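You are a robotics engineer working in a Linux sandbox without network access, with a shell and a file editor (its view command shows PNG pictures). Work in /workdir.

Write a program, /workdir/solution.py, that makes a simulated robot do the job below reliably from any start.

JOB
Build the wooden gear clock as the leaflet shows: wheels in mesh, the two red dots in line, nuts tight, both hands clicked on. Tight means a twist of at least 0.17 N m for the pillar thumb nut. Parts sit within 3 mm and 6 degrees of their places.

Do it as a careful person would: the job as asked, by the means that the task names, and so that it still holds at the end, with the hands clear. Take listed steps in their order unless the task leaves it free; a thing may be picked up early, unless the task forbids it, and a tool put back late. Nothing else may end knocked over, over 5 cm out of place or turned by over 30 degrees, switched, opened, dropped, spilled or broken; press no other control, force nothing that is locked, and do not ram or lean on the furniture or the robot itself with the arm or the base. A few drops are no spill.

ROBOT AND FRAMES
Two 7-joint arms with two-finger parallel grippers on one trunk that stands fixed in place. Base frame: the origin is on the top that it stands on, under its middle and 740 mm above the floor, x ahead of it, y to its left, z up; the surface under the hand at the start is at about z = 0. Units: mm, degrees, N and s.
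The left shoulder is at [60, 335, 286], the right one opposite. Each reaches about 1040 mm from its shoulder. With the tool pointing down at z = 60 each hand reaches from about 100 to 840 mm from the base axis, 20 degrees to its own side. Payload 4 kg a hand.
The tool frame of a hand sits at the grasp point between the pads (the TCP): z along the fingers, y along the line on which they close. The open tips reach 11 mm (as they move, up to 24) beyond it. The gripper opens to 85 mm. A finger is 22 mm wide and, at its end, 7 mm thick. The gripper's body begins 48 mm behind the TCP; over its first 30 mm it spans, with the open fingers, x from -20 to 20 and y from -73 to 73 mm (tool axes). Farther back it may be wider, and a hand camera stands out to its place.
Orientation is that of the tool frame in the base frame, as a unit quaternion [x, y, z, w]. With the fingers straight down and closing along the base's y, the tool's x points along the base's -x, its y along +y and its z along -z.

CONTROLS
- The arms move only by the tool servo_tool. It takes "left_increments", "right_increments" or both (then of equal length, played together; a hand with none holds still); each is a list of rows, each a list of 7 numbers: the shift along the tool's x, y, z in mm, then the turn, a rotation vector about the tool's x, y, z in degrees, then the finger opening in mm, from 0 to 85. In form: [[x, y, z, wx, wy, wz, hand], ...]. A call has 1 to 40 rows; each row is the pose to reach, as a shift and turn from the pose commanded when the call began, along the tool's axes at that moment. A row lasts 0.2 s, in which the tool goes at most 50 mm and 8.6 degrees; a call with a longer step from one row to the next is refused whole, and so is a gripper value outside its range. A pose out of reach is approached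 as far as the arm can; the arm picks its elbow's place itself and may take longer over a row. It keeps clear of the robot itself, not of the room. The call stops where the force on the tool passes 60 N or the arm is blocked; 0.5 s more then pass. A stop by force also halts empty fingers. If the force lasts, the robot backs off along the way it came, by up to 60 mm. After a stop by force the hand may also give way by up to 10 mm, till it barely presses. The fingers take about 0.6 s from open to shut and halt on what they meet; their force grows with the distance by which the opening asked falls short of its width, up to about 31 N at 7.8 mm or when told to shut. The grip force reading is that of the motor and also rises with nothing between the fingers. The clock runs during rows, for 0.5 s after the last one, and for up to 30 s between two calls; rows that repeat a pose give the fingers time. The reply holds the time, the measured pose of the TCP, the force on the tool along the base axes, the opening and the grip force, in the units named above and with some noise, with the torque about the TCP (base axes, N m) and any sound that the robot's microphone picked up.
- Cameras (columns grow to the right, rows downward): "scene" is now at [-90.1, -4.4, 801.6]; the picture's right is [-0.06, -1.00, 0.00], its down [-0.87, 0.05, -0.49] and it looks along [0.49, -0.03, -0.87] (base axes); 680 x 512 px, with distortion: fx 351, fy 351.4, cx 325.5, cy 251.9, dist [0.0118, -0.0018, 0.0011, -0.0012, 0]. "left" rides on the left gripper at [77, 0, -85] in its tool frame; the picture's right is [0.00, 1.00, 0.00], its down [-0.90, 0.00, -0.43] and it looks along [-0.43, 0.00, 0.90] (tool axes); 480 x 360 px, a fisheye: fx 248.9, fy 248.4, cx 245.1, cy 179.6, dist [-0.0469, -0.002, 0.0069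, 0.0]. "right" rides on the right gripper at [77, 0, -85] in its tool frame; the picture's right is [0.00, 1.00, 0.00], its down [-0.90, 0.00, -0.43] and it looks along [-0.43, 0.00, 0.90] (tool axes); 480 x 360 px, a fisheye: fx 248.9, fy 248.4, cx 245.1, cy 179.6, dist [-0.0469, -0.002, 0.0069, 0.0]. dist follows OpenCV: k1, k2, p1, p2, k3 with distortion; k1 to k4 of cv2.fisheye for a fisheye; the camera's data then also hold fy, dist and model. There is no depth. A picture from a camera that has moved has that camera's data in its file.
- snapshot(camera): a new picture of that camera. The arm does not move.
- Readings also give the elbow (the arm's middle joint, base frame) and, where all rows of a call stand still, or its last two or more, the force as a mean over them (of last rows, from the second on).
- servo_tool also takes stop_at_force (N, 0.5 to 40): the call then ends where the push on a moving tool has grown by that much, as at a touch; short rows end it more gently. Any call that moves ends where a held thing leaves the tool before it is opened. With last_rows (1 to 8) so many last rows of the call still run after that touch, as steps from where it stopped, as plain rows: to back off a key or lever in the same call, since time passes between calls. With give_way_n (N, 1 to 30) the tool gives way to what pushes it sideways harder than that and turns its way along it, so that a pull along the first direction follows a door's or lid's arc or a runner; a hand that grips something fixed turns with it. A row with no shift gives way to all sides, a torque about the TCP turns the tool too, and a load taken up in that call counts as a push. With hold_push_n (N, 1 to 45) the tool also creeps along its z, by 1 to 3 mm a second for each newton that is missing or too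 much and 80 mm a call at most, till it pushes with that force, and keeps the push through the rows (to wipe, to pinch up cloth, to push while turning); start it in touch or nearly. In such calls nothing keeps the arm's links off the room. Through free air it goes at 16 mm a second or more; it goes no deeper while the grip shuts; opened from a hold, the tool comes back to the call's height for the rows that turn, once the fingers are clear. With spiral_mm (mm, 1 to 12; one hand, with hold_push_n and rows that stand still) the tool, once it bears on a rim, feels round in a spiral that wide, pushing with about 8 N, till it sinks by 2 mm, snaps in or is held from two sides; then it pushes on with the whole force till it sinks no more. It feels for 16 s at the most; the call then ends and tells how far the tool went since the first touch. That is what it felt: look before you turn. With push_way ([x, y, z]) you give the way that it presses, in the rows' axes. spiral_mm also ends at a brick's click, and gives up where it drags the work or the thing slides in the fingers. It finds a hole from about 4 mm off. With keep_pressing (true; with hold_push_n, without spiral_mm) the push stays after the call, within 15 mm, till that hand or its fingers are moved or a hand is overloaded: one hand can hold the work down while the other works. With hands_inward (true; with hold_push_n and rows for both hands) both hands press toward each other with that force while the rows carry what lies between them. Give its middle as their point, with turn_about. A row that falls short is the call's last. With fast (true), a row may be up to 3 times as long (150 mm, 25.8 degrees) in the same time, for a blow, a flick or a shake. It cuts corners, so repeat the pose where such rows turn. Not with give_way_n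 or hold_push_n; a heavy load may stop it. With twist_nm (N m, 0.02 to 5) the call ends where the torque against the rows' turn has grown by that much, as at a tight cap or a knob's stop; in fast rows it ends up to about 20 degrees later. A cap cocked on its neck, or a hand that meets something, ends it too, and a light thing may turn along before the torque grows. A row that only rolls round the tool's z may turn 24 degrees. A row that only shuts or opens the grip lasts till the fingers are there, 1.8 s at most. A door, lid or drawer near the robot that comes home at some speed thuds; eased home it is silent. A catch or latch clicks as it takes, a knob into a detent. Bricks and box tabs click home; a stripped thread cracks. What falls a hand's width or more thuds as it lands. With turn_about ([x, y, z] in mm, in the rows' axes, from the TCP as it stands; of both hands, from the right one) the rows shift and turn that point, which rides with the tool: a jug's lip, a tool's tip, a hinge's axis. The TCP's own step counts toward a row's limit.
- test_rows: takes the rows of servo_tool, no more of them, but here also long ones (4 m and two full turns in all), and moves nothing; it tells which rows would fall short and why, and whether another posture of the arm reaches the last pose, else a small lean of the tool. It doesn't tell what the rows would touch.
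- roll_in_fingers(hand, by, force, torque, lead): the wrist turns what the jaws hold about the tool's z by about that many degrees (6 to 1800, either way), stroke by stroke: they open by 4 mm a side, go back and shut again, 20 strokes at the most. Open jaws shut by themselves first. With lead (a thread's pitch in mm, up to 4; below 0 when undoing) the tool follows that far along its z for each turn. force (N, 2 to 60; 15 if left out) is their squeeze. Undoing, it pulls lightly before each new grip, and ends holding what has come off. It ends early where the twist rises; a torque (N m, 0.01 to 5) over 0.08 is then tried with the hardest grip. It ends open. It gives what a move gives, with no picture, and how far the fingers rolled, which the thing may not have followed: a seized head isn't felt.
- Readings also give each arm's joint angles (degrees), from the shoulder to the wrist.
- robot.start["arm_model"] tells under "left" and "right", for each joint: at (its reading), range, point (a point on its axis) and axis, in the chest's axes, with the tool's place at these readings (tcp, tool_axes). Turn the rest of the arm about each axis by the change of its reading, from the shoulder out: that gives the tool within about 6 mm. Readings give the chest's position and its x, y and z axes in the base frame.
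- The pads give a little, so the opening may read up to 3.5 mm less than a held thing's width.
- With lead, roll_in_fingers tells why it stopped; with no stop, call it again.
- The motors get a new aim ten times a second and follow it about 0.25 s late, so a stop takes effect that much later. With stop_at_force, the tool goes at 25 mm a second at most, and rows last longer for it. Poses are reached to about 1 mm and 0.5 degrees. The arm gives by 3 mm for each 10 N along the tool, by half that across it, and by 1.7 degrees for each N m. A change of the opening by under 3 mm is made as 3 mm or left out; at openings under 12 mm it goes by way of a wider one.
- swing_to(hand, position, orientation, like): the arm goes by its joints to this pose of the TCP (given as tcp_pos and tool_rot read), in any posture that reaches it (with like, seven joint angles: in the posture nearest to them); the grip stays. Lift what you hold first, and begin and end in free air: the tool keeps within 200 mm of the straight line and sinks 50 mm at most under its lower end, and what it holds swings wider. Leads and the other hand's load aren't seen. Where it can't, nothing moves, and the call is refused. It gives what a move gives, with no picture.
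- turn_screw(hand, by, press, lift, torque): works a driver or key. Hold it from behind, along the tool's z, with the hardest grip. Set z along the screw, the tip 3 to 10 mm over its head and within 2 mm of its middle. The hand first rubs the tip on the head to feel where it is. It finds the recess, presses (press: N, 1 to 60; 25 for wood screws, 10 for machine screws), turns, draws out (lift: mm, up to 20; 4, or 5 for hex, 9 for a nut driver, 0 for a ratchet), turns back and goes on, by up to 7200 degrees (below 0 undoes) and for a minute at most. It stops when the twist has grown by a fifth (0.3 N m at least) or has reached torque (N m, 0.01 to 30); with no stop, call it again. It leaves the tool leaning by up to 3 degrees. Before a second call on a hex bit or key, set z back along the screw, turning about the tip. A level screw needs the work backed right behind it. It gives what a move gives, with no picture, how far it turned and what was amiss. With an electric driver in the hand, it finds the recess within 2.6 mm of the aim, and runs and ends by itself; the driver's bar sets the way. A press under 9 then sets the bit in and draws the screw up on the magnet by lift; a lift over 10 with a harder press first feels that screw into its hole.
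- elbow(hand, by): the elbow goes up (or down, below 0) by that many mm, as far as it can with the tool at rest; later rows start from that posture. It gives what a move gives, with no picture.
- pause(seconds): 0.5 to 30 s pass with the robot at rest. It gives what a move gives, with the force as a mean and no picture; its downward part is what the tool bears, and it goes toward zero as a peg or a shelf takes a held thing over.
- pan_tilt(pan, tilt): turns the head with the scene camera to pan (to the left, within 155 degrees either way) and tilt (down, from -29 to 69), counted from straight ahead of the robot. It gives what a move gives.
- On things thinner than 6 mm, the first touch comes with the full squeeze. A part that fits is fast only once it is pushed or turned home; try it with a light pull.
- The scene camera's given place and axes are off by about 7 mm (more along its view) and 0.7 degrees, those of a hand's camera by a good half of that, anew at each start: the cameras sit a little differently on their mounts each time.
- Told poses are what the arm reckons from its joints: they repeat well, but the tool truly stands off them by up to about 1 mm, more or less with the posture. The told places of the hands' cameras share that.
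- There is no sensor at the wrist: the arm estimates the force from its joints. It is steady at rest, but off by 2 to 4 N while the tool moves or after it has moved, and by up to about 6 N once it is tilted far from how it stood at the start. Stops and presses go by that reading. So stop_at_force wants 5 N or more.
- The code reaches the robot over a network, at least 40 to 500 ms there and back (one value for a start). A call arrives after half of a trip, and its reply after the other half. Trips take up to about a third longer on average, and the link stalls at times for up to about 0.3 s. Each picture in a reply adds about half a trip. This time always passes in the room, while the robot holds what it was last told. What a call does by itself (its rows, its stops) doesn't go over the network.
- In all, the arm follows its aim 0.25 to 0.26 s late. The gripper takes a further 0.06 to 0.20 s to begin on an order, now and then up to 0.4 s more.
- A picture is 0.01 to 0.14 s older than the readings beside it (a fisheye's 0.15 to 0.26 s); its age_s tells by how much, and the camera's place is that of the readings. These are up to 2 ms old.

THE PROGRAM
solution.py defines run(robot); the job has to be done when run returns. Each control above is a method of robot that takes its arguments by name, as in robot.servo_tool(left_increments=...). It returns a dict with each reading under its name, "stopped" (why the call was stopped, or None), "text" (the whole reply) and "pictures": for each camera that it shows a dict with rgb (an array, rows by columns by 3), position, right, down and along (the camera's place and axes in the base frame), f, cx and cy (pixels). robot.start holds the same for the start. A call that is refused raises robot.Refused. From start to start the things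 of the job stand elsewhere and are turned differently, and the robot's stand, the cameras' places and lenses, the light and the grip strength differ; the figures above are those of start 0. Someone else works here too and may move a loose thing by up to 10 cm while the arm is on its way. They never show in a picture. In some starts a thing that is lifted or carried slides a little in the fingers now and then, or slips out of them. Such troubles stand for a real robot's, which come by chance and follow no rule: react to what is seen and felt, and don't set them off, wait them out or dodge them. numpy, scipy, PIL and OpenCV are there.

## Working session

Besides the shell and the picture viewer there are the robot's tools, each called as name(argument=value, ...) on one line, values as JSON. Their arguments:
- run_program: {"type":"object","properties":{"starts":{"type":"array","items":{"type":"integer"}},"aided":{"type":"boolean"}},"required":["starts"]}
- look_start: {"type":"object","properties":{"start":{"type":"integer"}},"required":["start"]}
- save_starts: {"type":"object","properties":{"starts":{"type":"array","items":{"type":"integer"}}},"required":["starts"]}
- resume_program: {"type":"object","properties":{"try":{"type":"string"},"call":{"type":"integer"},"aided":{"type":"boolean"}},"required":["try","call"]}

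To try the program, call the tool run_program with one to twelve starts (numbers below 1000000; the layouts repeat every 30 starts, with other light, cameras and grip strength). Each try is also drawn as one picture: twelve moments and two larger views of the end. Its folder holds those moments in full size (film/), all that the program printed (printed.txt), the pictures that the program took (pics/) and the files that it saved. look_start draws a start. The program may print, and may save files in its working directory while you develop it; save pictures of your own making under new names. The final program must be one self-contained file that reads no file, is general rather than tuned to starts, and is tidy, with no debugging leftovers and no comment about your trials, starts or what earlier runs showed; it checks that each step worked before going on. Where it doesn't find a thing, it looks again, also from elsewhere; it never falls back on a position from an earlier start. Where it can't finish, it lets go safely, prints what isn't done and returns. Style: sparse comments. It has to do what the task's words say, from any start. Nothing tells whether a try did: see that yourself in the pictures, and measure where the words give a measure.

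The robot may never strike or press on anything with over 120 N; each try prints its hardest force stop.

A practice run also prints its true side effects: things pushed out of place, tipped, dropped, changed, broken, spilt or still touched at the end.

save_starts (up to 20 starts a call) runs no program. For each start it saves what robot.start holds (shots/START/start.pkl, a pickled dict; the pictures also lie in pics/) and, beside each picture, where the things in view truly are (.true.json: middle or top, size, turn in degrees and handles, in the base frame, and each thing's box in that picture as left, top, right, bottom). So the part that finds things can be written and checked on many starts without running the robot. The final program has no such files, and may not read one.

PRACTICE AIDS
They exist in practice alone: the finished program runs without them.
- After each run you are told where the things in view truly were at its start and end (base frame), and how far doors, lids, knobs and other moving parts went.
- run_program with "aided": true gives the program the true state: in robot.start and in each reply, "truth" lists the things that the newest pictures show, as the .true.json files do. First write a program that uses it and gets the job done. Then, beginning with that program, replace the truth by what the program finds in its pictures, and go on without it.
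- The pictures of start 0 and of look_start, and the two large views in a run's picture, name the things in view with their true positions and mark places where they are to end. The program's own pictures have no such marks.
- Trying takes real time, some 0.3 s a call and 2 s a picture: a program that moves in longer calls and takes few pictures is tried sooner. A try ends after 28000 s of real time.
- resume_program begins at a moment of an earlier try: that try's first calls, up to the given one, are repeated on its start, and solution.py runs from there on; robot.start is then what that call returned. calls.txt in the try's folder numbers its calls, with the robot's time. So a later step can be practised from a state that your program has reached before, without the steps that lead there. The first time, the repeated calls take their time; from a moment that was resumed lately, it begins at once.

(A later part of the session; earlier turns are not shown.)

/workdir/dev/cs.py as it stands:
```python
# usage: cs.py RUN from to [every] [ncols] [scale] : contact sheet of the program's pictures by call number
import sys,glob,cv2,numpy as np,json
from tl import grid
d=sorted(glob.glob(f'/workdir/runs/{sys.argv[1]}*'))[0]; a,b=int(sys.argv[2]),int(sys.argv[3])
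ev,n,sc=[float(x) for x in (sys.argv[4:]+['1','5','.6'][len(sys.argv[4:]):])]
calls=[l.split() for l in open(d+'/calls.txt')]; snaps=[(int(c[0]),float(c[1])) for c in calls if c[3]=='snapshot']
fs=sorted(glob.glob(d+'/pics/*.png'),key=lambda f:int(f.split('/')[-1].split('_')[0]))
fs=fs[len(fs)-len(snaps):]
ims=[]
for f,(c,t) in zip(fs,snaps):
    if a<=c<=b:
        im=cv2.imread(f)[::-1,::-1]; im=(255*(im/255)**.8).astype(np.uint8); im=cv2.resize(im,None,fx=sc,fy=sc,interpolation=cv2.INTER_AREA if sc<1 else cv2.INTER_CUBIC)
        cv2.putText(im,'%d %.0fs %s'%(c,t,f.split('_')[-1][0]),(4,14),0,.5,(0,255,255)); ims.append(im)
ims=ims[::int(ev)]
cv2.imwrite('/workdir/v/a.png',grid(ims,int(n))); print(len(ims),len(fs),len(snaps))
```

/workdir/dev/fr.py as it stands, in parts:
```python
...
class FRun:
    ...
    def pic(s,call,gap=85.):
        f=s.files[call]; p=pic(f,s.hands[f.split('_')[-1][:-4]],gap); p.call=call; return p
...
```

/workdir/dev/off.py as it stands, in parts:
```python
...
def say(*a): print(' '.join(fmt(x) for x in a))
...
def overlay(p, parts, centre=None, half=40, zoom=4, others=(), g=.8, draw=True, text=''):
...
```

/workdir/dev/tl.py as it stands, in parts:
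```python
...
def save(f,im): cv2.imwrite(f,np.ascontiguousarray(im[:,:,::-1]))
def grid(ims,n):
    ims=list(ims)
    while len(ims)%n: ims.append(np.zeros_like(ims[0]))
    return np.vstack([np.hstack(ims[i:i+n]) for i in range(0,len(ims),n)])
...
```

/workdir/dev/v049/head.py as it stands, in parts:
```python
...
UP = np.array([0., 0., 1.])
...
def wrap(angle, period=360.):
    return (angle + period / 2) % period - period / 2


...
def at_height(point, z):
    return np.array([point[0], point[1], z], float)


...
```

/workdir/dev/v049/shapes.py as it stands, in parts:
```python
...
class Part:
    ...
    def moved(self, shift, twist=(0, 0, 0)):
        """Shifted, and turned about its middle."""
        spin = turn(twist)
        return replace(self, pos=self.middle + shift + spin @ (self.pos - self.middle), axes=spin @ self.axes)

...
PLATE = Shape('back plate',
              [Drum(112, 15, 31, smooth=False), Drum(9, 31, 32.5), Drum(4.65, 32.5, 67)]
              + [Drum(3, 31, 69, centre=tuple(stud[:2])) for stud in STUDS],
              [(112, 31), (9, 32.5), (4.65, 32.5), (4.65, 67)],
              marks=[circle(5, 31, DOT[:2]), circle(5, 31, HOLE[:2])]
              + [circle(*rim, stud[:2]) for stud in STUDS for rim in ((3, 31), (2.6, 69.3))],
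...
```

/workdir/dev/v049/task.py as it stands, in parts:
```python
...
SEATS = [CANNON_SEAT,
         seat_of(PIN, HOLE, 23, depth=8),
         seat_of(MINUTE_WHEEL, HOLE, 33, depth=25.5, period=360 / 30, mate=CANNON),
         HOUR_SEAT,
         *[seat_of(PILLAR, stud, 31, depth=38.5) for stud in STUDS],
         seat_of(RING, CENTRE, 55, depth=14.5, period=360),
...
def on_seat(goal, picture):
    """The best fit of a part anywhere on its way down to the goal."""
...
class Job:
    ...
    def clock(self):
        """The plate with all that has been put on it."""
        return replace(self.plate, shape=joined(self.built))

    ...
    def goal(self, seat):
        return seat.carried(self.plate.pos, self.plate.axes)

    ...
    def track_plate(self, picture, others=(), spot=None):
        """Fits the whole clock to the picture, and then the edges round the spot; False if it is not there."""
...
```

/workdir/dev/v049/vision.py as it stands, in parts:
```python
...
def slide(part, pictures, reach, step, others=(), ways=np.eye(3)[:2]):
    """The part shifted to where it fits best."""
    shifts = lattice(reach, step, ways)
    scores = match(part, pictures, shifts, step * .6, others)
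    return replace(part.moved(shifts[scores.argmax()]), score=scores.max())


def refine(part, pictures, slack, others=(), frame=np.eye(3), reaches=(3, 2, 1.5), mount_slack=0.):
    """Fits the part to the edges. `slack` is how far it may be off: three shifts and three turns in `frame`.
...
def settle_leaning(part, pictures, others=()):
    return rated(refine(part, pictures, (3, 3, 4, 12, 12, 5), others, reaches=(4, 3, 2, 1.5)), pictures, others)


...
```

View /workdir/v/a229.png

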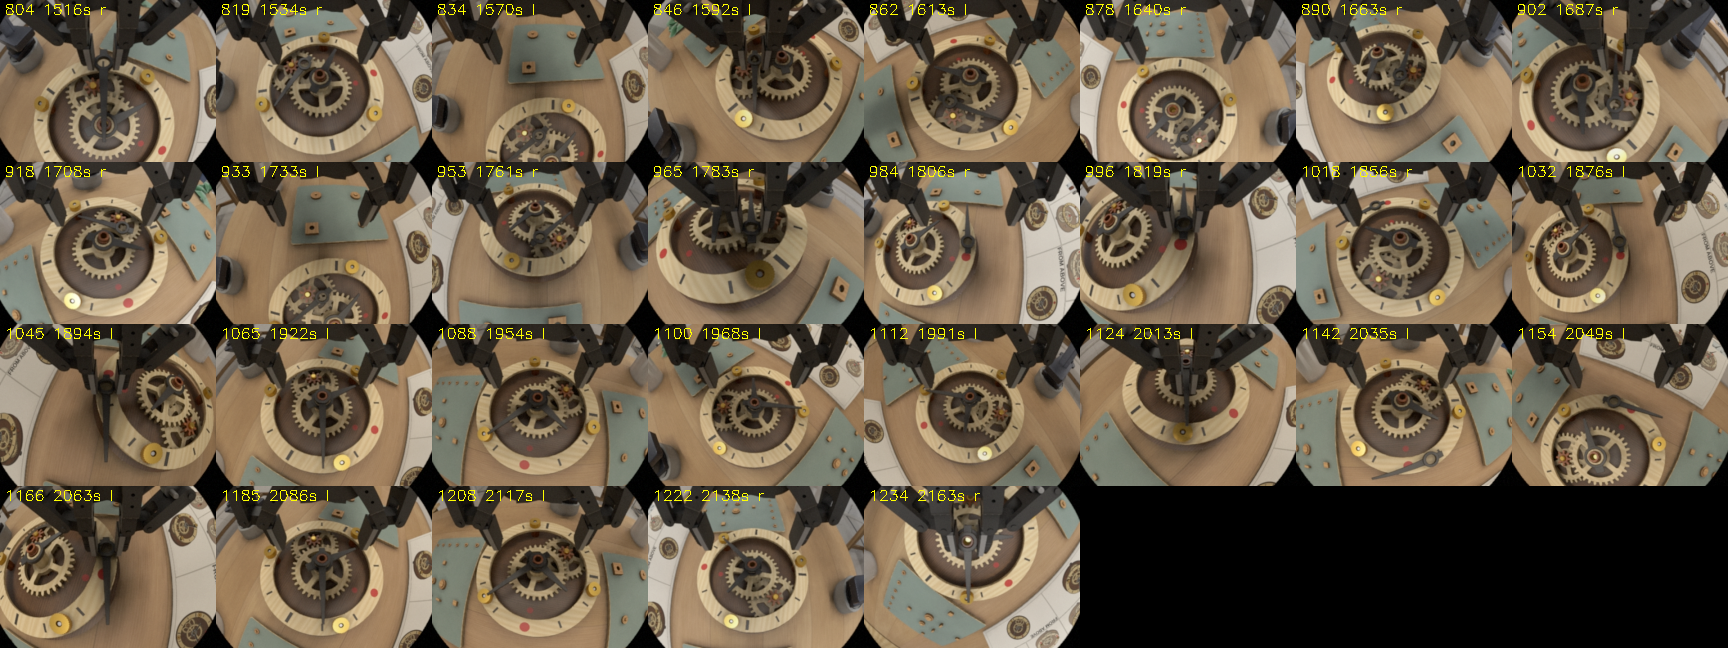

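View /workdir/v/a232.png

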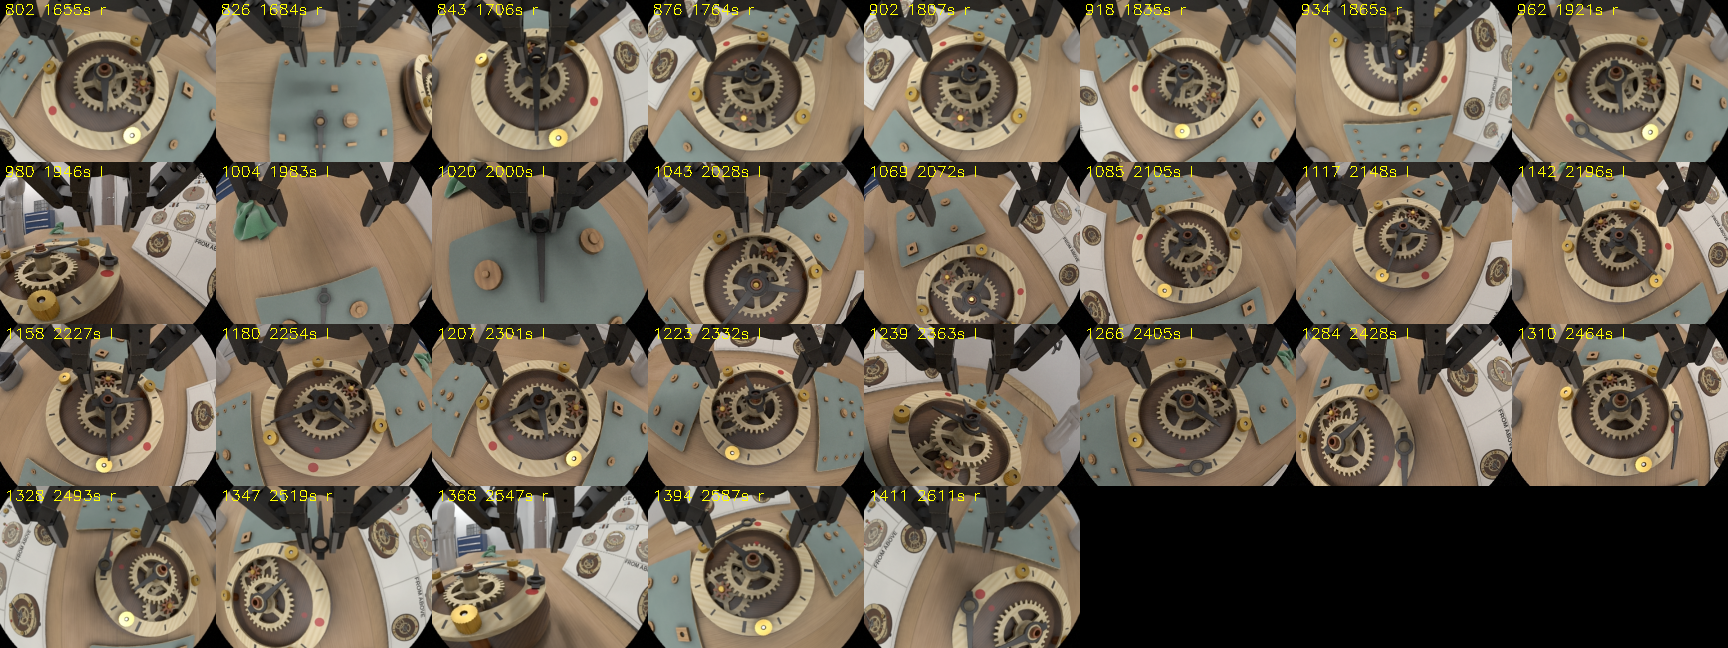

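View /workdir/v/a228.png

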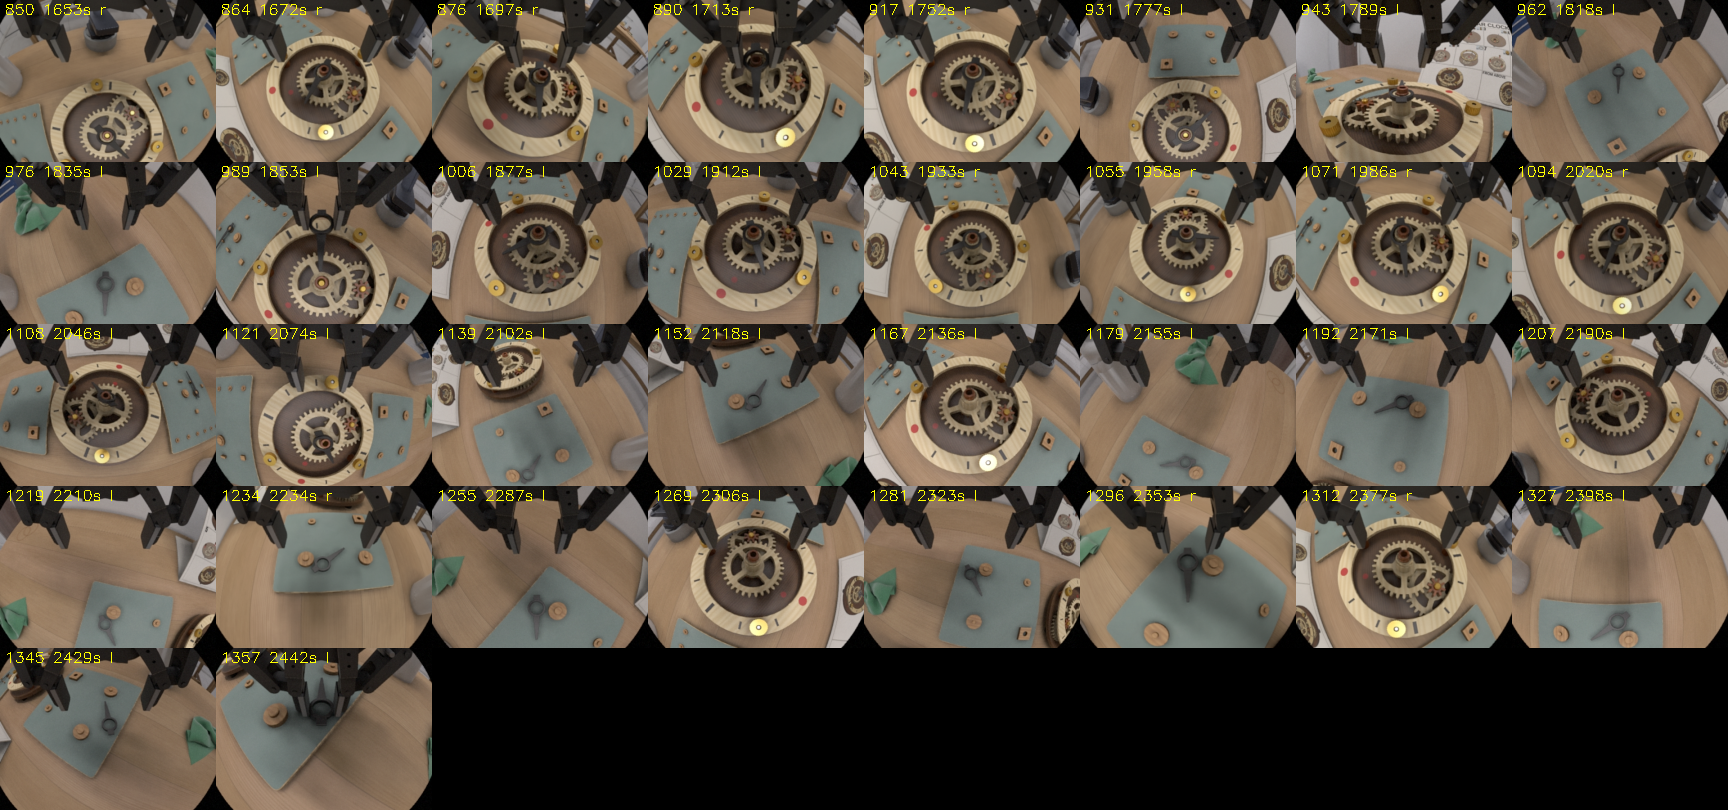

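View /workdir/v/a227.png

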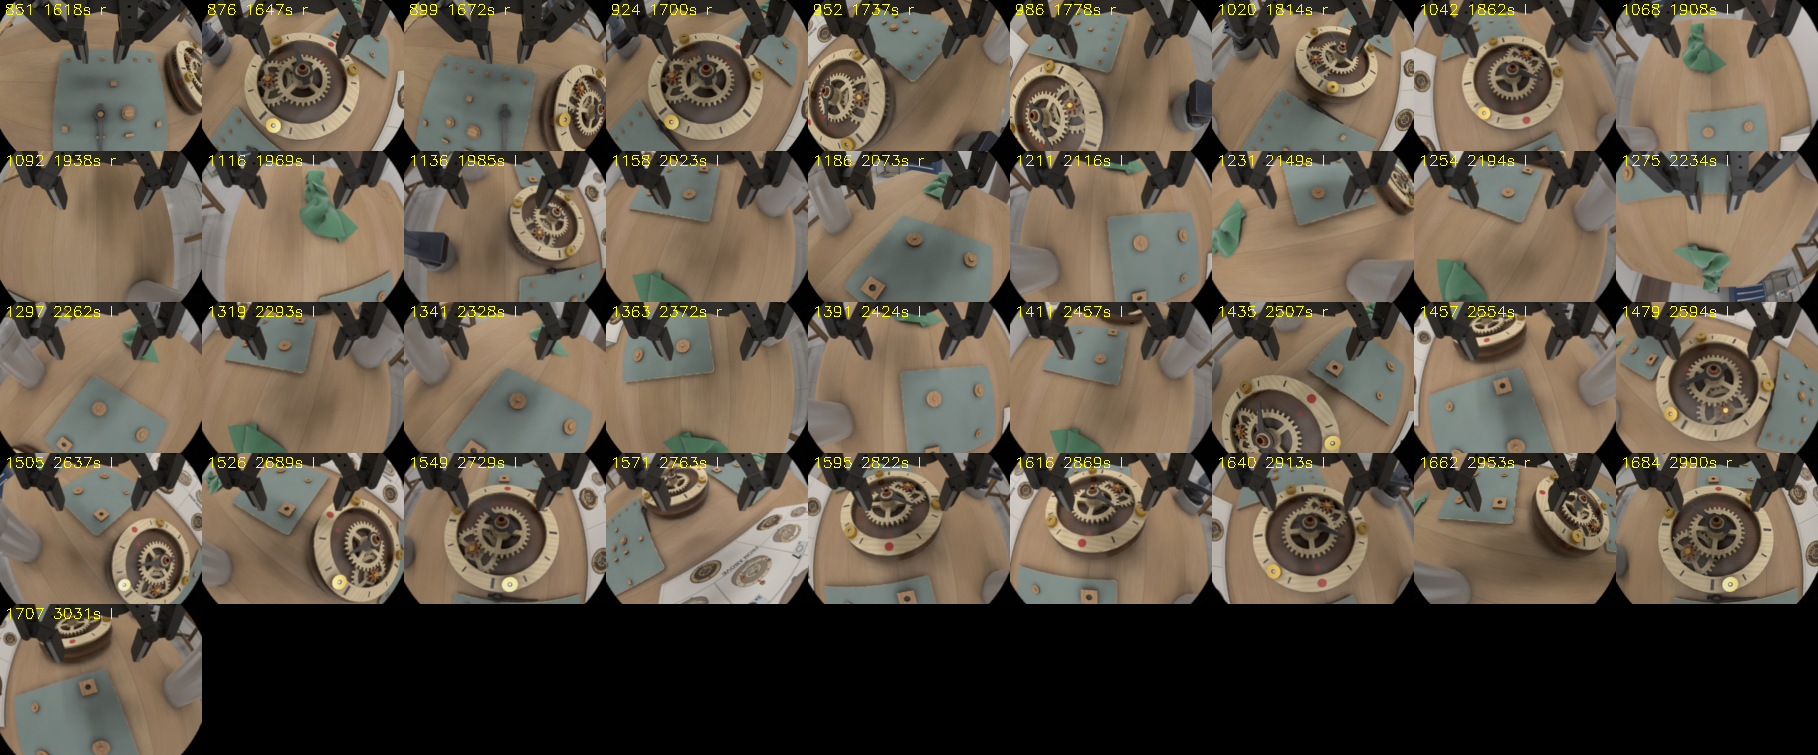

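```bash
cd /workdir/dev; sed -n 826,925p ../runs/049_start232/calls.txt | grep -v "test_rows\|pause" | awk '{printf "%s:%s:%s ", $1,$2,substr($4,1,4)}'; echo; python3 cs.py 049_start232 820 940 1 5 .72; cp ../v/a.png ../v/a232.png; cat off.py
```

```text
826:1684.5:snap 827:1686.0:serv 829:1687.5:snap 830:1690.3:serv 831:1691.6:serv 833:1693.2:snap 834:1695.2:serv 837:1699.5:serv 839:1701.0:snap 840:1703.5:serv 841:1704.7:serv 843:1706.3:snap 844:1708.4:serv 845:1710.3:serv 846:1714.6:serv 847:1719.0:serv 848:1720.6:serv 849:1722.0:serv 851:1724.0:serv 853:1725.5:snap 856:1732.0:serv 858:1733.6:snap 859:1736.0:serv 860:1737.8:serv 861:1740.5:serv 862:1741.4:serv 863:1744.8:serv 864:1745.8:serv 865:1750.5:serv 866:1751.5:serv 867:1753.5:serv 868:1754.7:serv 870:1756.5:serv 872:1758.0:snap 874:1762.1:serv 876:1763.7:snap 878:1769.8:serv 880:1771.4:snap 883:1776.0:serv 885:1777.6:snap 886:1779.9:serv 887:1781.8:serv 888:1784.3:serv 889:1785.2:serv 890:1788.8:serv 891:1789.8:serv 892:1794.8:serv 893:1795.8:serv 894:1797.5:serv 896:1799.4:serv 898:1800.9:snap 900:1805.0:serv 902:1806.6:snap 904:1810.2:serv 906:1811.7:snap 908:1813.8:serv 910:1815.3:snap 912:1827.9:serv 914:1829.4:snap 916:1833.8:serv 918:1835.4:snap 920:1839.8:serv 922:1841.3:snap 925:1854.7:serv 
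22 284 284
# offline helpers on top of the solution's modules
import glob, json, os, pickle, types, sys
os.environ.setdefault('OMP_NUM_THREADS','1')
for _m in ('head','shapes','vision','motion','grips','task'): exec(compile(open(f'/workdir/dev/{_m}.py').read(),_m,'exec'))
STATE,CALL0,STOP_AT,MAX_TRIES,DROPS,SEED,MIDS=None,0,99,6,0,0,{}
exec(open('/workdir/dev/dbg.py').read())
def tag_picture(p): pass
def show(*a,**k): pass
def say(*a): print(' '.join(fmt(x) for x in a))
def log(*a):
    if os.environ.get('V'): say(*a)
from tl import load, save, grid, gam
class FH:
    def __init__(s, side): s.side = side; s.mount = np.zeros(6)
CT = np.array([[0, 1, 0], [-.9026, 0, -.4305], [-.4305, 0, .9026]]).T
def pic(f, hand, gap=85.):
    d = load(f); u,_,vt=np.linalg.svd(np.array([d['right'],d['down'],d['along']]).T); A = u@vt @ CT.T
    hand.pos, hand.axes, hand.gap = d['position'] - A @ CAMERA_PLACE, A, gap
    p = Picture(d, hand); p.name = f.split('/')[-1][:-4]; return p
def rundir(run): return sorted(glob.glob(f'/workdir/runs/{run}*'))[0]
def pics(run, hand, a=1, b=9999, gap=85.):
    fs=sorted(glob.glob(f'{rundir(run)}/pics/*_{hand.side}.png'), key=lambda f: int(f.split('/')[-1].split('_')[0]))
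    return [pic(f, hand, gap) for f in fs if a<=int(f.split('/')[-1].split('_')[0])<=b]
def unpack(p): return p and Part(SHAPES[p[0]],np.array(p[1]),np.array(p[2]),p[3])
class Run:
    def __init__(s,run):
        s.dir=rundir(run); s.name=os.path.basename(s.dir); s.meta,s.cases=pickle.load(open(s.dir+'/cases.pkl','rb'))
        for c in s.cases:
            c['part'],c['prior']=unpack(c['part']),unpack(c['prior']); c['built']=[unpack(b) for b in c['built']]; c['others']=[unpack(o) for o in c['others']]
            c['others']=[replace(o,shape=joined(c['built'])) if o.shape is PLATE else o for o in c['others']]
        fs=sorted(glob.glob(s.dir+'/pics/*.png'),key=lambda f:int(f.split('/')[-1].split('_')[0])); ks=sorted(s.meta); s.files={}
        J=[(f,np.array(json.load(open(f[:-4]+'.json'))['position'])) for f in fs]; i=0
        for k in ks:
            m=s.meta[k]; e=m['tool'][0]+m['tool'][1]@CAMERA_PLACE
            d=[np.linalg.norm(j[1]-e) for j in J[i:i+14]]
            n=next((n for n,x in enumerate(d) if x<4),int(np.argmin(d)))
            if d[n]>4: print('loose match',k,d[n])
            s.files[k]=J[i+n][0]; i+=n+1
        s.mounts={s.meta[c['call']]['side']:c['mount'] for c in s.cases}
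    def pic(s,call):
        m=s.meta[call]; h=FH(m['side']); h.mount=s.mounts.get(h.side,np.zeros(6)).copy(); h.pos,h.axes,h.gap=m['tool']
        p=Picture(load(s.files[call]),h); p.call=call; DBG['truth']=m['truth']; return p
def overlay(p, parts, centre=None, half=40, zoom=4, others=(), g=.8, draw=True, text=''):
    c = p.project(parts[0].middle if centre is None else centre) if half else np.array([240, 180])
    hx, hy = (half, half) if half else (240, 180)
    M = np.array([[zoom, 0, zoom * (hx - c[0])], [0, zoom, zoom * (hy - c[1])]], float)
    im = cv2.warpAffine(gam(p.rgb, g), M, (int(2 * hx * zoom), int(2 * hy * zoom)), flags=cv2.INTER_CUBIC)
    for q in parts if draw else []:
        pts = p.trace(q, [o for o in list(parts) + list(others) if o is not q])[0]
        for u, v in p.project(pts) @ M[:, :2].T + M[:, 2]:
            if 0 <= v < im.shape[0] - 1 and 0 <= u < im.shape[1] - 1: im[int(round(v)), int(round(u))] = (0, 255, 255)
            if zoom >= 3: cv2.circle(im, (int(round(u)), int(round(v))), 1, (0, 255, 255), -1)
    im=np.ascontiguousarray(im[::-1, ::-1]); cv2.putText(im,text,(4,14),0,.5,(255,255,0)); return im
def fake_job(start=0):
    st=pickle.load(open(f'/workdir/shots/{start}/start.pkl','rb')); st.setdefault('stopped',None); st.setdefault('text','')
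    job=Job(types.SimpleNamespace(start=st,pause=lambda **k:None))
    for h in job.hands:
        h.pos,h.axes=np.array([330.,h.sign*470,360]),tool_axes(h.sign*90); h.aim=h.pos,h.axes; h.joints=[h.sign*25,5,0,95,0,80,115]
    return job
np.set_printoptions(precision=2, suppress=True, linewidth=170)
```

View /workdir/v/a232.png

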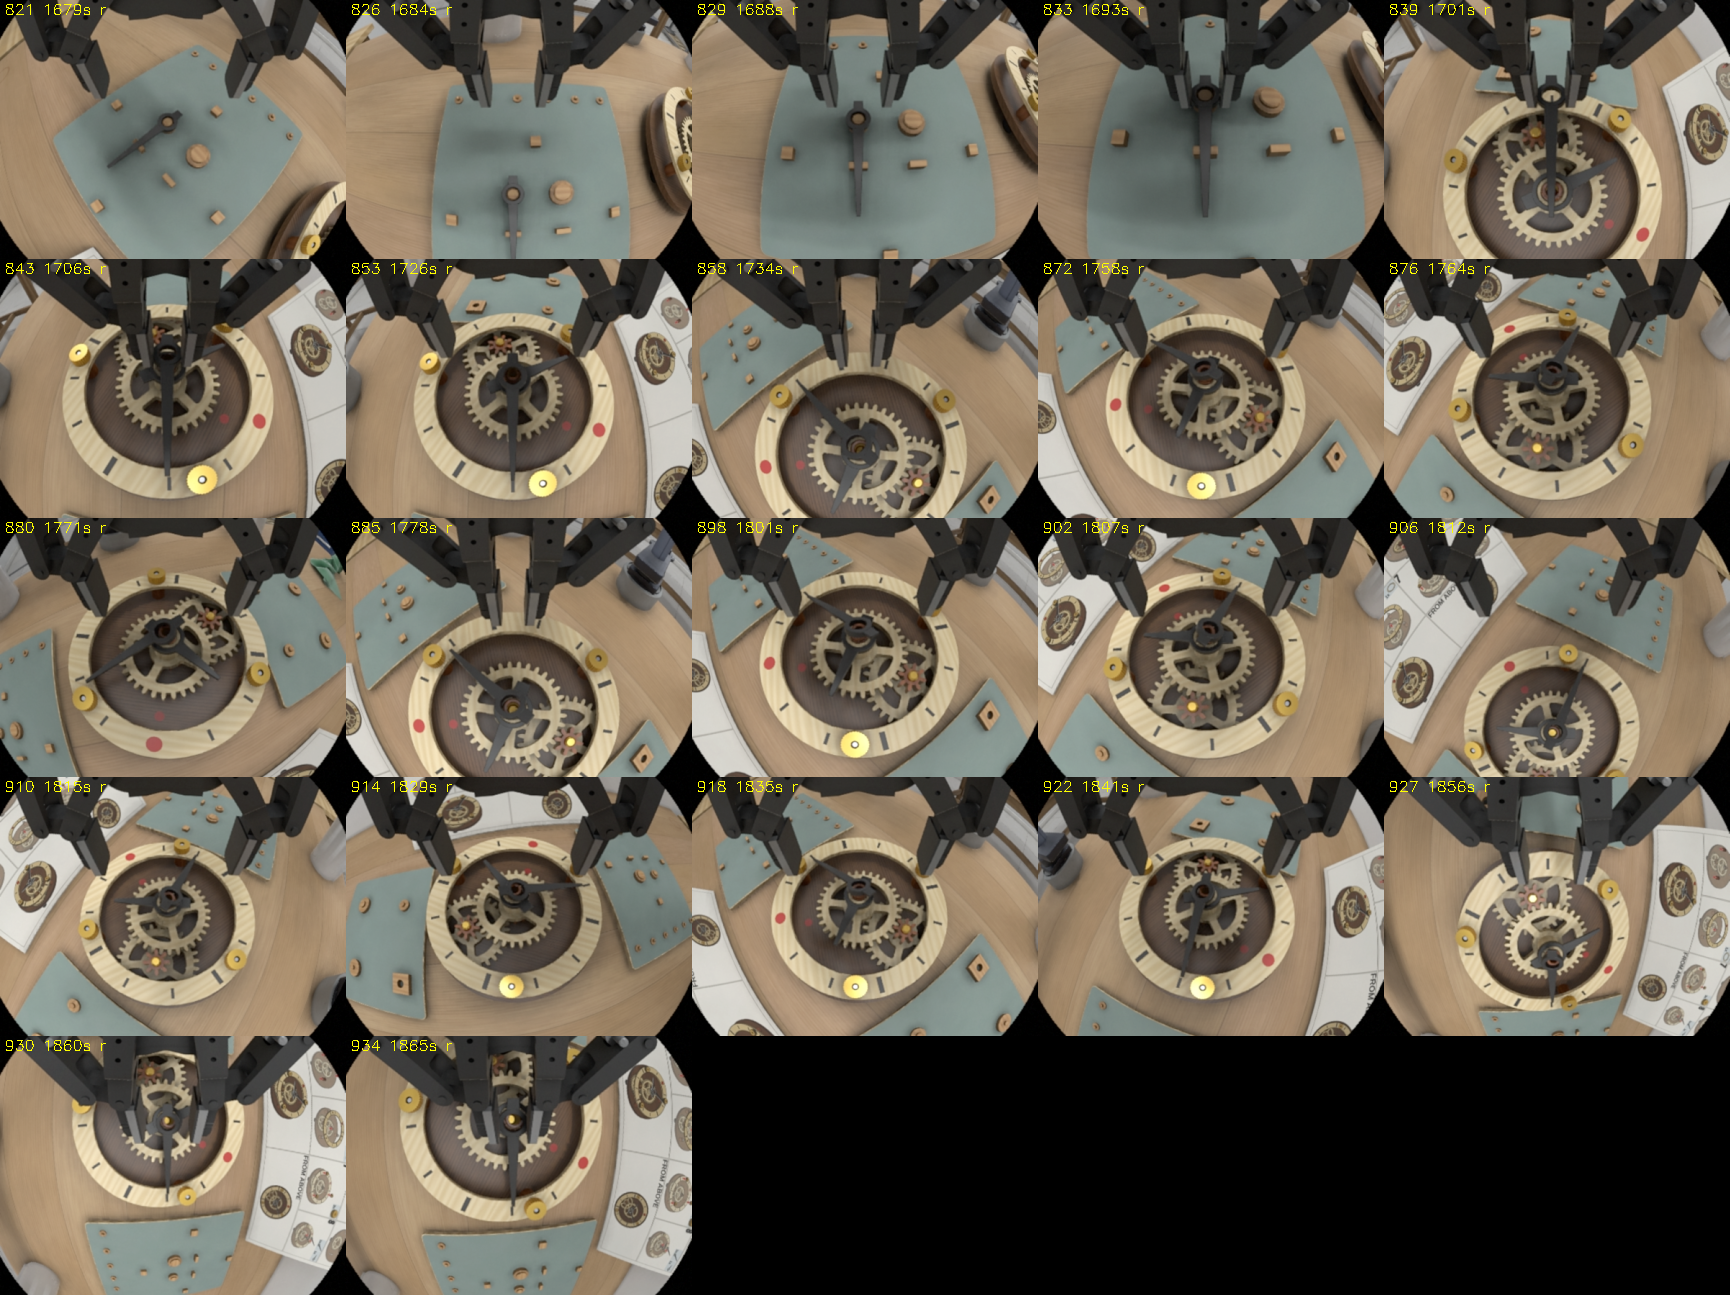

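```bash
cd /workdir/dev; cat > t60.py <<'E'
import sys
from fr import *
run,k=sys.argv[1],int(sys.argv[2]); calls=[int(c) for c in sys.argv[3:]]
R=FRun(run); ims=[]; job=None
for c in calls:
    p=R.pic(c); side=p.hand.side
    j=R.job(k,side)
    if job: j.plate=replace(job.plate,pos=at_height(job.plate.pos,R.levels[side]))
    else:
        cl=max((refine(slide(j.clock.moved(0,UP*a),[p],16,1.5),[p],(3,3,0,0,0,2),reaches=(5,3,2,1.5)) for a in range(-36,13,4)),key=lambda q:q.score); j.plate=replace(cl,shape=PLATE)
    job=j; seat=SEATS[k]
    ok=job.track_plate(p,[job.goal(seat)]); g=job.goal(seat); part=on_seat(g,p)
    free=settle_leaning(part,[p])
    say(c,side,ok,job.plate.pos,job.plate.spin,'part',part.pos-g.pos,wrap(part.spin-g.spin),part.score,'free',free.pos-g.pos,free.tilt,free.score)
    ims.append(overlay(p,[part],centre=g.pos,half=40,zoom=4,g=.55,draw=False,text=str(c)))
save('/workdir/v/%s.png'%run[-3:],grid(ims,5)) if 0 else cv2.imwrite('/workdir/v/%s.png'%run[-3:],grid(ims,5)[...,::-1])
E
for r in 228 229; do grep snapshot ../runs/049_start$r/calls.txt | awk '$1>840 && $1<1260 {printf "%s ", $1}'; echo; done
sed -n 850,935p ../runs/049_start228/calls.txt | grep -v "test_rows\|pause" | awk '{printf "%s:%s:%s ", $1,$2,substr($4,1,4)}'; echo
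sed -n 1040,1130p ../runs/049_start229/calls.txt | grep -v "test_rows\|pause" | awk '{printf "%s:%s:%s ", $1,$2,substr($4,1,4)}'; echo
python3 t60.py 049_start232 12 853 872 876 880 898 902 910 914 918 922
```

```text
842 846 850 854 860 864 868 873 876 880 886 890 898 903 917 921 925 931 935 940 943 947 958 962 967 971 976 979 983 989 993 1002 1006 1011 1025 1029 1033 1039 1043 1047 1051 1055 1060 1063 1071 1075 1080 1094 1100 1104 1108 1112 1116 1121 1124 1128 1139 1143 1148 1152 1157 1160 1167 1171 1175 1179 1183 1188 1192 1197 1200 1207 1211 1215 1219 1223 1230 1234 1246 1250 1255 1258 
843 846 854 858 862 866 870 878 882 886 890 894 899 902 910 914 918 922 926 933 937 949 953 958 961 965 971 980 984 989 992 996 1003 1014 1018 1022 1028 1032 1038 1041 1045 1052 1056 1065 1070 1084 1088 1092 1096 1100 1104 1108 1112 1117 1120 1124 1129 1138 1142 1146 1150 1154 1159 1162 1166 1172 1176 1185 1190 1204 1208 1212 1218 1222 1227 1230 1234 1244 1255 1259 
850:1652.6:snap 852:1654.5:serv 854:1655.9:snap 857:1661.8:serv 858:1665.2:serv 860:1666.5:snap 862:1670.4:serv 864:1671.8:snap 866:1676.1:serv 868:1677.5:snap 871:1692.9:serv 873:1694.3:snap 874:1695.8:serv 876:1697.3:snap 877:1700.0:serv 878:1701.7:serv 880:1703.1:snap 881:1705.0:serv 884:1707.1:serv 886:1708.4:snap 887:1710.8:serv 888:1712.0:serv 890:1713.4:snap 891:1715.3:serv 892:1718.2:serv 893:1719.3:serv 894:1720.8:serv 896:1722.6:serv 898:1724.0:snap 901:1727.0:serv 903:1728.4:snap 904:1730.7:serv 905:1732.3:serv 906:1734.9:serv 907:1735.8:serv 908:1739.0:serv 909:1740.4:serv 910:1744.8:serv 911:1745.7:serv 912:1747.7:serv 913:1749.0:serv 915:1751.0:serv 917:1752.5:snap 919:1756.3:serv 921:1757.8:snap 923:1763.8:serv 925:1765.4:snap 927:1771.3:serv 929:1775.4:serv 931:1776.8:snap 933:1778.7:serv 935:1780.1:snap 
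1041:1888.6:snap 1042:1891.2:serv 1043:1892.9:serv 1045:1894.1:snap 1046:1895.8:serv 1049:1899.6:serv 1050:1903.0:serv 1052:1904.2:snap 1053:1906.6:serv 1054:1907.6:serv 1056:1909.1:snap 1057:1911.0:serv 1058:1912.5:serv 1059:1916.8:serv 1060:1918.3:serv 1061:1919.5:serv 1063:1921.0:serv 1065:1922.2:snap 1068:1924.7:serv 1070:1926.0:snap 1071:1928.3:serv 1072:1929.7:serv 1073:1932.6:serv 1074:1933.5:serv 1075:1937.1:serv 1076:1937.9:serv 1077:1942.5:serv 1078:1943.3:serv 1079:1944.9:serv 1080:1946.1:serv 1082:1947.8:serv 1084:1949.0:snap 1086:1952.7:serv 1088:1954.0:snap 1090:1959.8:serv 1092:1961.1:snap 1094:1963.7:serv 1096:1964.9:snap 1098:1966.5:serv 1100:1967.8:snap 1102:1979.5:serv 1104:1980.7:snap 1106:1984.7:serv 1108:1986.0:snap 1110:1990.0:serv 1112:1991.3:snap 1115:2004.3:serv 1117:2005.6:snap 1118:2006.9:serv 1120:2008.1:snap 1121:2010.5:serv 1122:2011.7:serv 1124:2012.9:snap 1127:2015.1:serv 1129:2016.3:snap 1130:2018.6:serv 
left [2.62 1.90 -1.13 -0.40 0.35 0.11] [330.5 -10.5 -0.62] 0.08 0.81
right [-0.94 -1.30 -1.83 -0.20 -0.05 0.29] [333.4 -8.02 -0.89] 0.13 0.80
853 right True [339.0 2.17 -0.89] -27.0 part [0.32 -0.19 -3.70] -0.23 0.44 free [-0.16 -5.50 5.05] 12.0 0.27
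872 right True [338.8 2.71 -0.89] -26.9 part [0.17 0.06 -0.97] 8.20 0.34 free [0.91 1.90 2.38] 6.29 0.40
876 right True [338.7 2.94 -0.89] -26.8 part [-0.55 -0.09 -2.07] 0.33 0.40 free [-0.78 0.35 -0.32] 6.05 0.42
880 right True [338.6 2.48 -0.89] -27.0 part [-0.15 -0.20 -3.11] 7.83 0.36 free [-0.78 0.12 -4.05] 1.58 0.35
898 right True [338.6 2.64 -0.89] -26.9 part [0.11 0.09 -1.10] 4.34 0.28 free [0.94 1.43 1.54] 2.30 0.31
902 right True [338.7 2.86 -0.89] -26.9 part [-0.47 -0.08 -2.40] -3.47 0.42 free [-1.21 0.64 -0.06] 3.42 0.42
910 right True [338.7 2.82 -0.89] -26.9 part [-0.06 -0.00 -1.95] -3.60 0.40 free [-0.39 0.28 -1.09] 3.51 0.39
914 right True [338.6 3.21 -0.89] -26.6 part [0.02 -0.16 -4.17] -6.20 0.41 free [-1.50 0.33 2.65] 15.0 0.46
918 right True [339.1 2.75 -0.89] -26.9 part [-0.12 0.13 -1.10] 4.50 0.26 free [-0.37 0.51 -0.74] 5.34 0.28
922 right True [339.0 2.36 -0.89] -27.1 part [-0.04 0.02 0.06] 2.65 0.37 free [0.67 -6.23 9.29] 12.5 0.42
```

View /workdir/v/232.png

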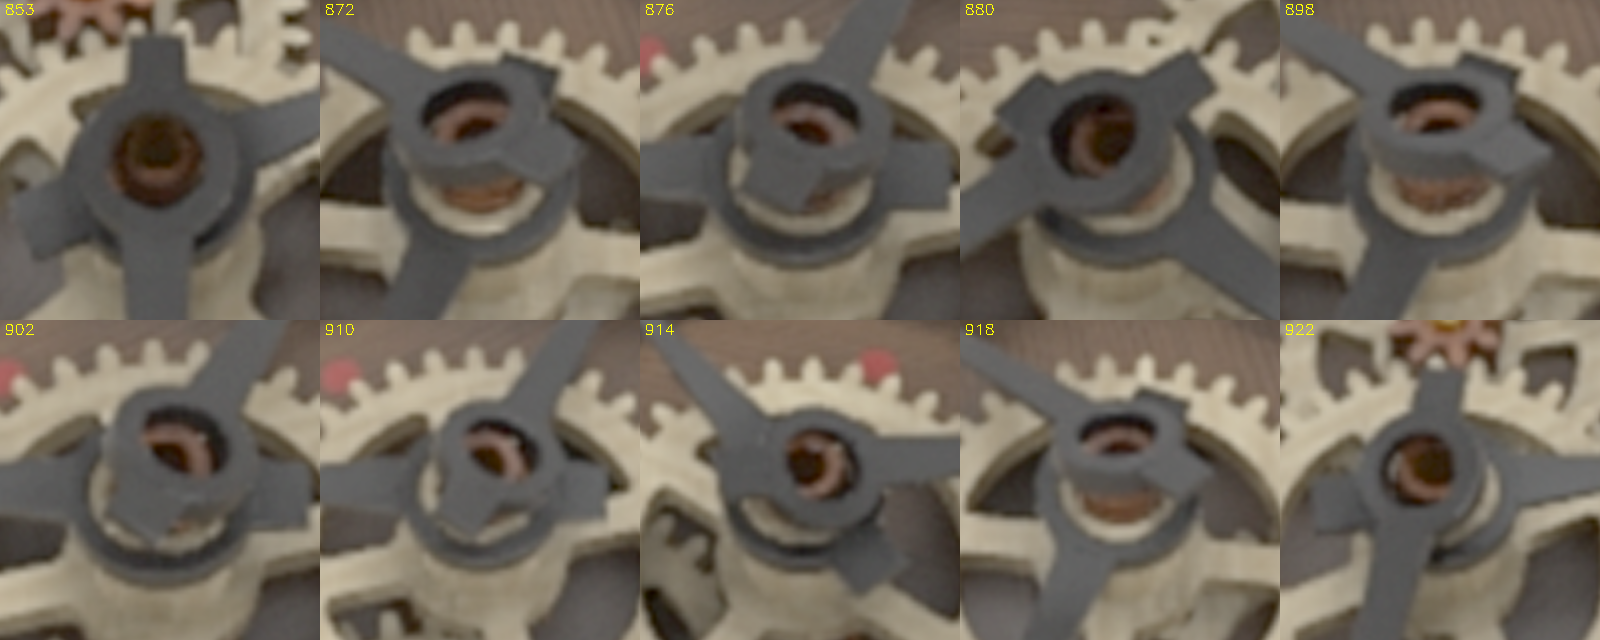

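```bash
cd /workdir/dev; (python3 t60.py 049_start228 11 854 860 864 868 898 917 921 925 1006 1025 1029 1033 1075 1094 1100 > /tmp/o228 &  python3 t60.py 049_start229 12 1065 1084 1088 1092 1100 1185 1204 1208 1212 1222 > /tmp/o229; wait); cat /tmp/o228 /tmp/o229; sed -n 800,860p ../runs/049_start228/calls.txt | grep -v "test_rows\|pause" | awk '{printf "%s:%s:%s ", $1,$2,substr($4,1,4)}'; python3 cs.py 049_start228 790 905 1 7 .5
```

```text
left [-0.37 0.10 -4.14 -0.04 0.15 0.04] [263.1 -62.5 -0.90] -0.78 0.77
right [2.97 0.39 0.70 0.03 -0.00 0.14] [265.1 -64.6 -0.76] -0.76 0.79
854 right True [267.4 -65.1 -0.76] -21.2 part [0.02 -0.72 -6.49] -14.3 0.45 free [-1.96 0.05 -7.04] 11.5 0.53
860 right True [267.2 -65.5 -0.76] -21.1 part [-0.08 -0.68 0.67] -5.30 0.29 free [-1.02 -0.96 2.41] 8.87 0.38
864 right True [267.7 -65.2 -0.76] -21.1 part [0.04 -0.12 1.45] -9.50 0.36 free [1.73 0.80 4.65] 4.91 0.35
868 right True [267.4 -65.3 -0.76] -21.3 part [-0.02 -0.00 -3.35] -17.7 0.46 free [1.66 -1.41 -0.23] 15.3 0.50
898 right True [267.6 -65.3 -0.76] -21.1 part [-0.18 0.68 -2.54] 0.42 0.41 free [1.93 1.29 0.52] 16.5 0.47
917 right True [266.9 -65.1 -0.76] -20.9 part [-0.36 0.19 -1.57] 8.13 0.43 free [-1.50 0.33 -0.19] 4.90 0.55
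921 right True [267.0 -65.0 -0.76] -21.1 part [-0.44 -0.07 -0.94] 7.53 0.59 free [0.70 -1.53 -1.67] 23.2 0.65
925 right True [267.0 -65.2 -0.76] -21.2 part [-0.06 0.35 1.00] 8.43 0.56 free [-2.48 1.97 -2.19] 15.8 0.62
1006 left True [265.2 -63.6 -0.90] -21.2 part [0.00 0.01 -0.75] -0.52 0.51 free [0.50 -1.69 -1.68] 16.2 0.54
1025 left True [265.0 -63.2 -0.90] -21.3 part [-0.14 -0.01 -0.87] -22.3 0.52 free [-0.89 2.11 -2.96] 16.6 0.59
1029 left True [264.9 -63.3 -0.90] -21.2 part [0.04 -0.03 -0.40] -13.6 0.59 free [-1.02 0.11 -0.59] 9.34 0.62
1033 left True [264.6 -62.8 -0.90] -21.2 part [0.25 0.07 -0.88] -17.4 0.39 free [0.35 0.59 -1.70] 4.72 0.46
1075 right True [266.8 -65.5 -0.76] -21.0 part [-0.37 0.11 1.33] 5.26 0.40 free [-1.06 1.29 3.40] 4.10 0.39
1094 right True [267.0 -65.3 -0.76] -21.1 part [0.43 -0.07 1.72] -0.85 0.44 free [0.78 -0.27 2.05] 5.36 0.44
1100 left True [265.5 -63.9 -0.90] -21.1 part [-0.20 -0.30 -2.99] -5.13 0.45 free [2.41 -1.90 -3.53] 23.5 0.51
left [1.31 1.85 -4.16 -0.03 -0.10 0.17] [263.8 -60.6 -0.87] -2.16 0.77
right [-1.59 1.76 2.98 -0.54 -0.25 0.15] [260.9 -60.6 -0.78] -2.19 0.79
1065 left True [264.7 -59.0 -0.87] -4.56 part [0.16 0.14 -1.11] 0.26 0.53 free [3.27 -3.57 6.45] 6.84 0.56
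1084 left True [264.8 -59.2 -0.87] -4.55 part [0.06 0.07 -2.69] 15.8 0.38 free [3.51 -3.52 6.24] 12.7 0.45
1088 left True [265.0 -59.5 -0.87] -4.52 part [0.19 -0.18 -1.78] 20.7 0.48 free [0.31 -1.24 -0.07] 12.4 0.51
1092 left True [265.4 -59.3 -0.87] -4.56 part [0.35 -0.35 -1.82] 13.1 0.53 free [1.14 -0.08 -2.71] 3.97 0.53
1100 left True [265.0 -59.4 -0.87] -4.49 part [0.36 -0.37 -1.54] 13.5 0.50 free [0.89 -0.35 -1.85] 3.75 0.50
1185 left True [265.1 -59.3 -0.87] -4.53 part [0.05 -0.10 -1.78] 0.54 0.50 free [3.28 -6.09 8.14] 10.3 0.55
1204 left True [264.5 -59.2 -0.87] -4.51 part [0.22 -0.04 -2.18] 15.8 0.45 free [1.54 -1.95 1.75] 2.60 0.45
1208 left True [265.1 -59.4 -0.87] -4.50 part [0.21 -0.16 -1.98] 19.5 0.49 free [0.65 -1.03 -0.26] 10.4 0.51
1212 left True [265.1 -59.1 -0.87] -4.55 part [0.41 -0.39 -1.85] 11.7 0.52 free [1.87 0.40 -3.72] 7.16 0.54
1222 right True [262.1 -59.0 -0.78] -4.63 part [0.34 0.05 -0.09] 19.1 0.45 free [0.36 2.30 3.57] 3.40 0.47
801:1584.0:snap 802:1585.9:serv 805:1588.9:serv 807:1590.3:snap 808:1592.7:serv 809:1593.8:serv 811:1595.4:snap 812:1597.4:serv 813:1600.0:serv 814:1601.1:serv 815:1602.6:serv 817:1604.4:serv 819:1605.8:snap 822:1608.9:serv 824:1610.3:snap 825:1612.7:serv 826:1614.2:serv 827:1616.8:serv 828:1617.7:serv 829:1622.2:serv 830:1623.1:serv 831:1627.8:serv 832:1628.7:serv 833:1630.7:serv 834:1632.2:serv 836:1634.1:serv 838:1635.5:snap 840:1639.3:serv 842:1640.7:snap 844:1646.9:serv 846:1648.3:snap 848:1651.2:serv 850:1652.6:snap 852:1654.5:serv 854:1655.9:snap 857:1661.8:serv 858:1665.2:serv 860:1666.5:snap 22 268 268
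```

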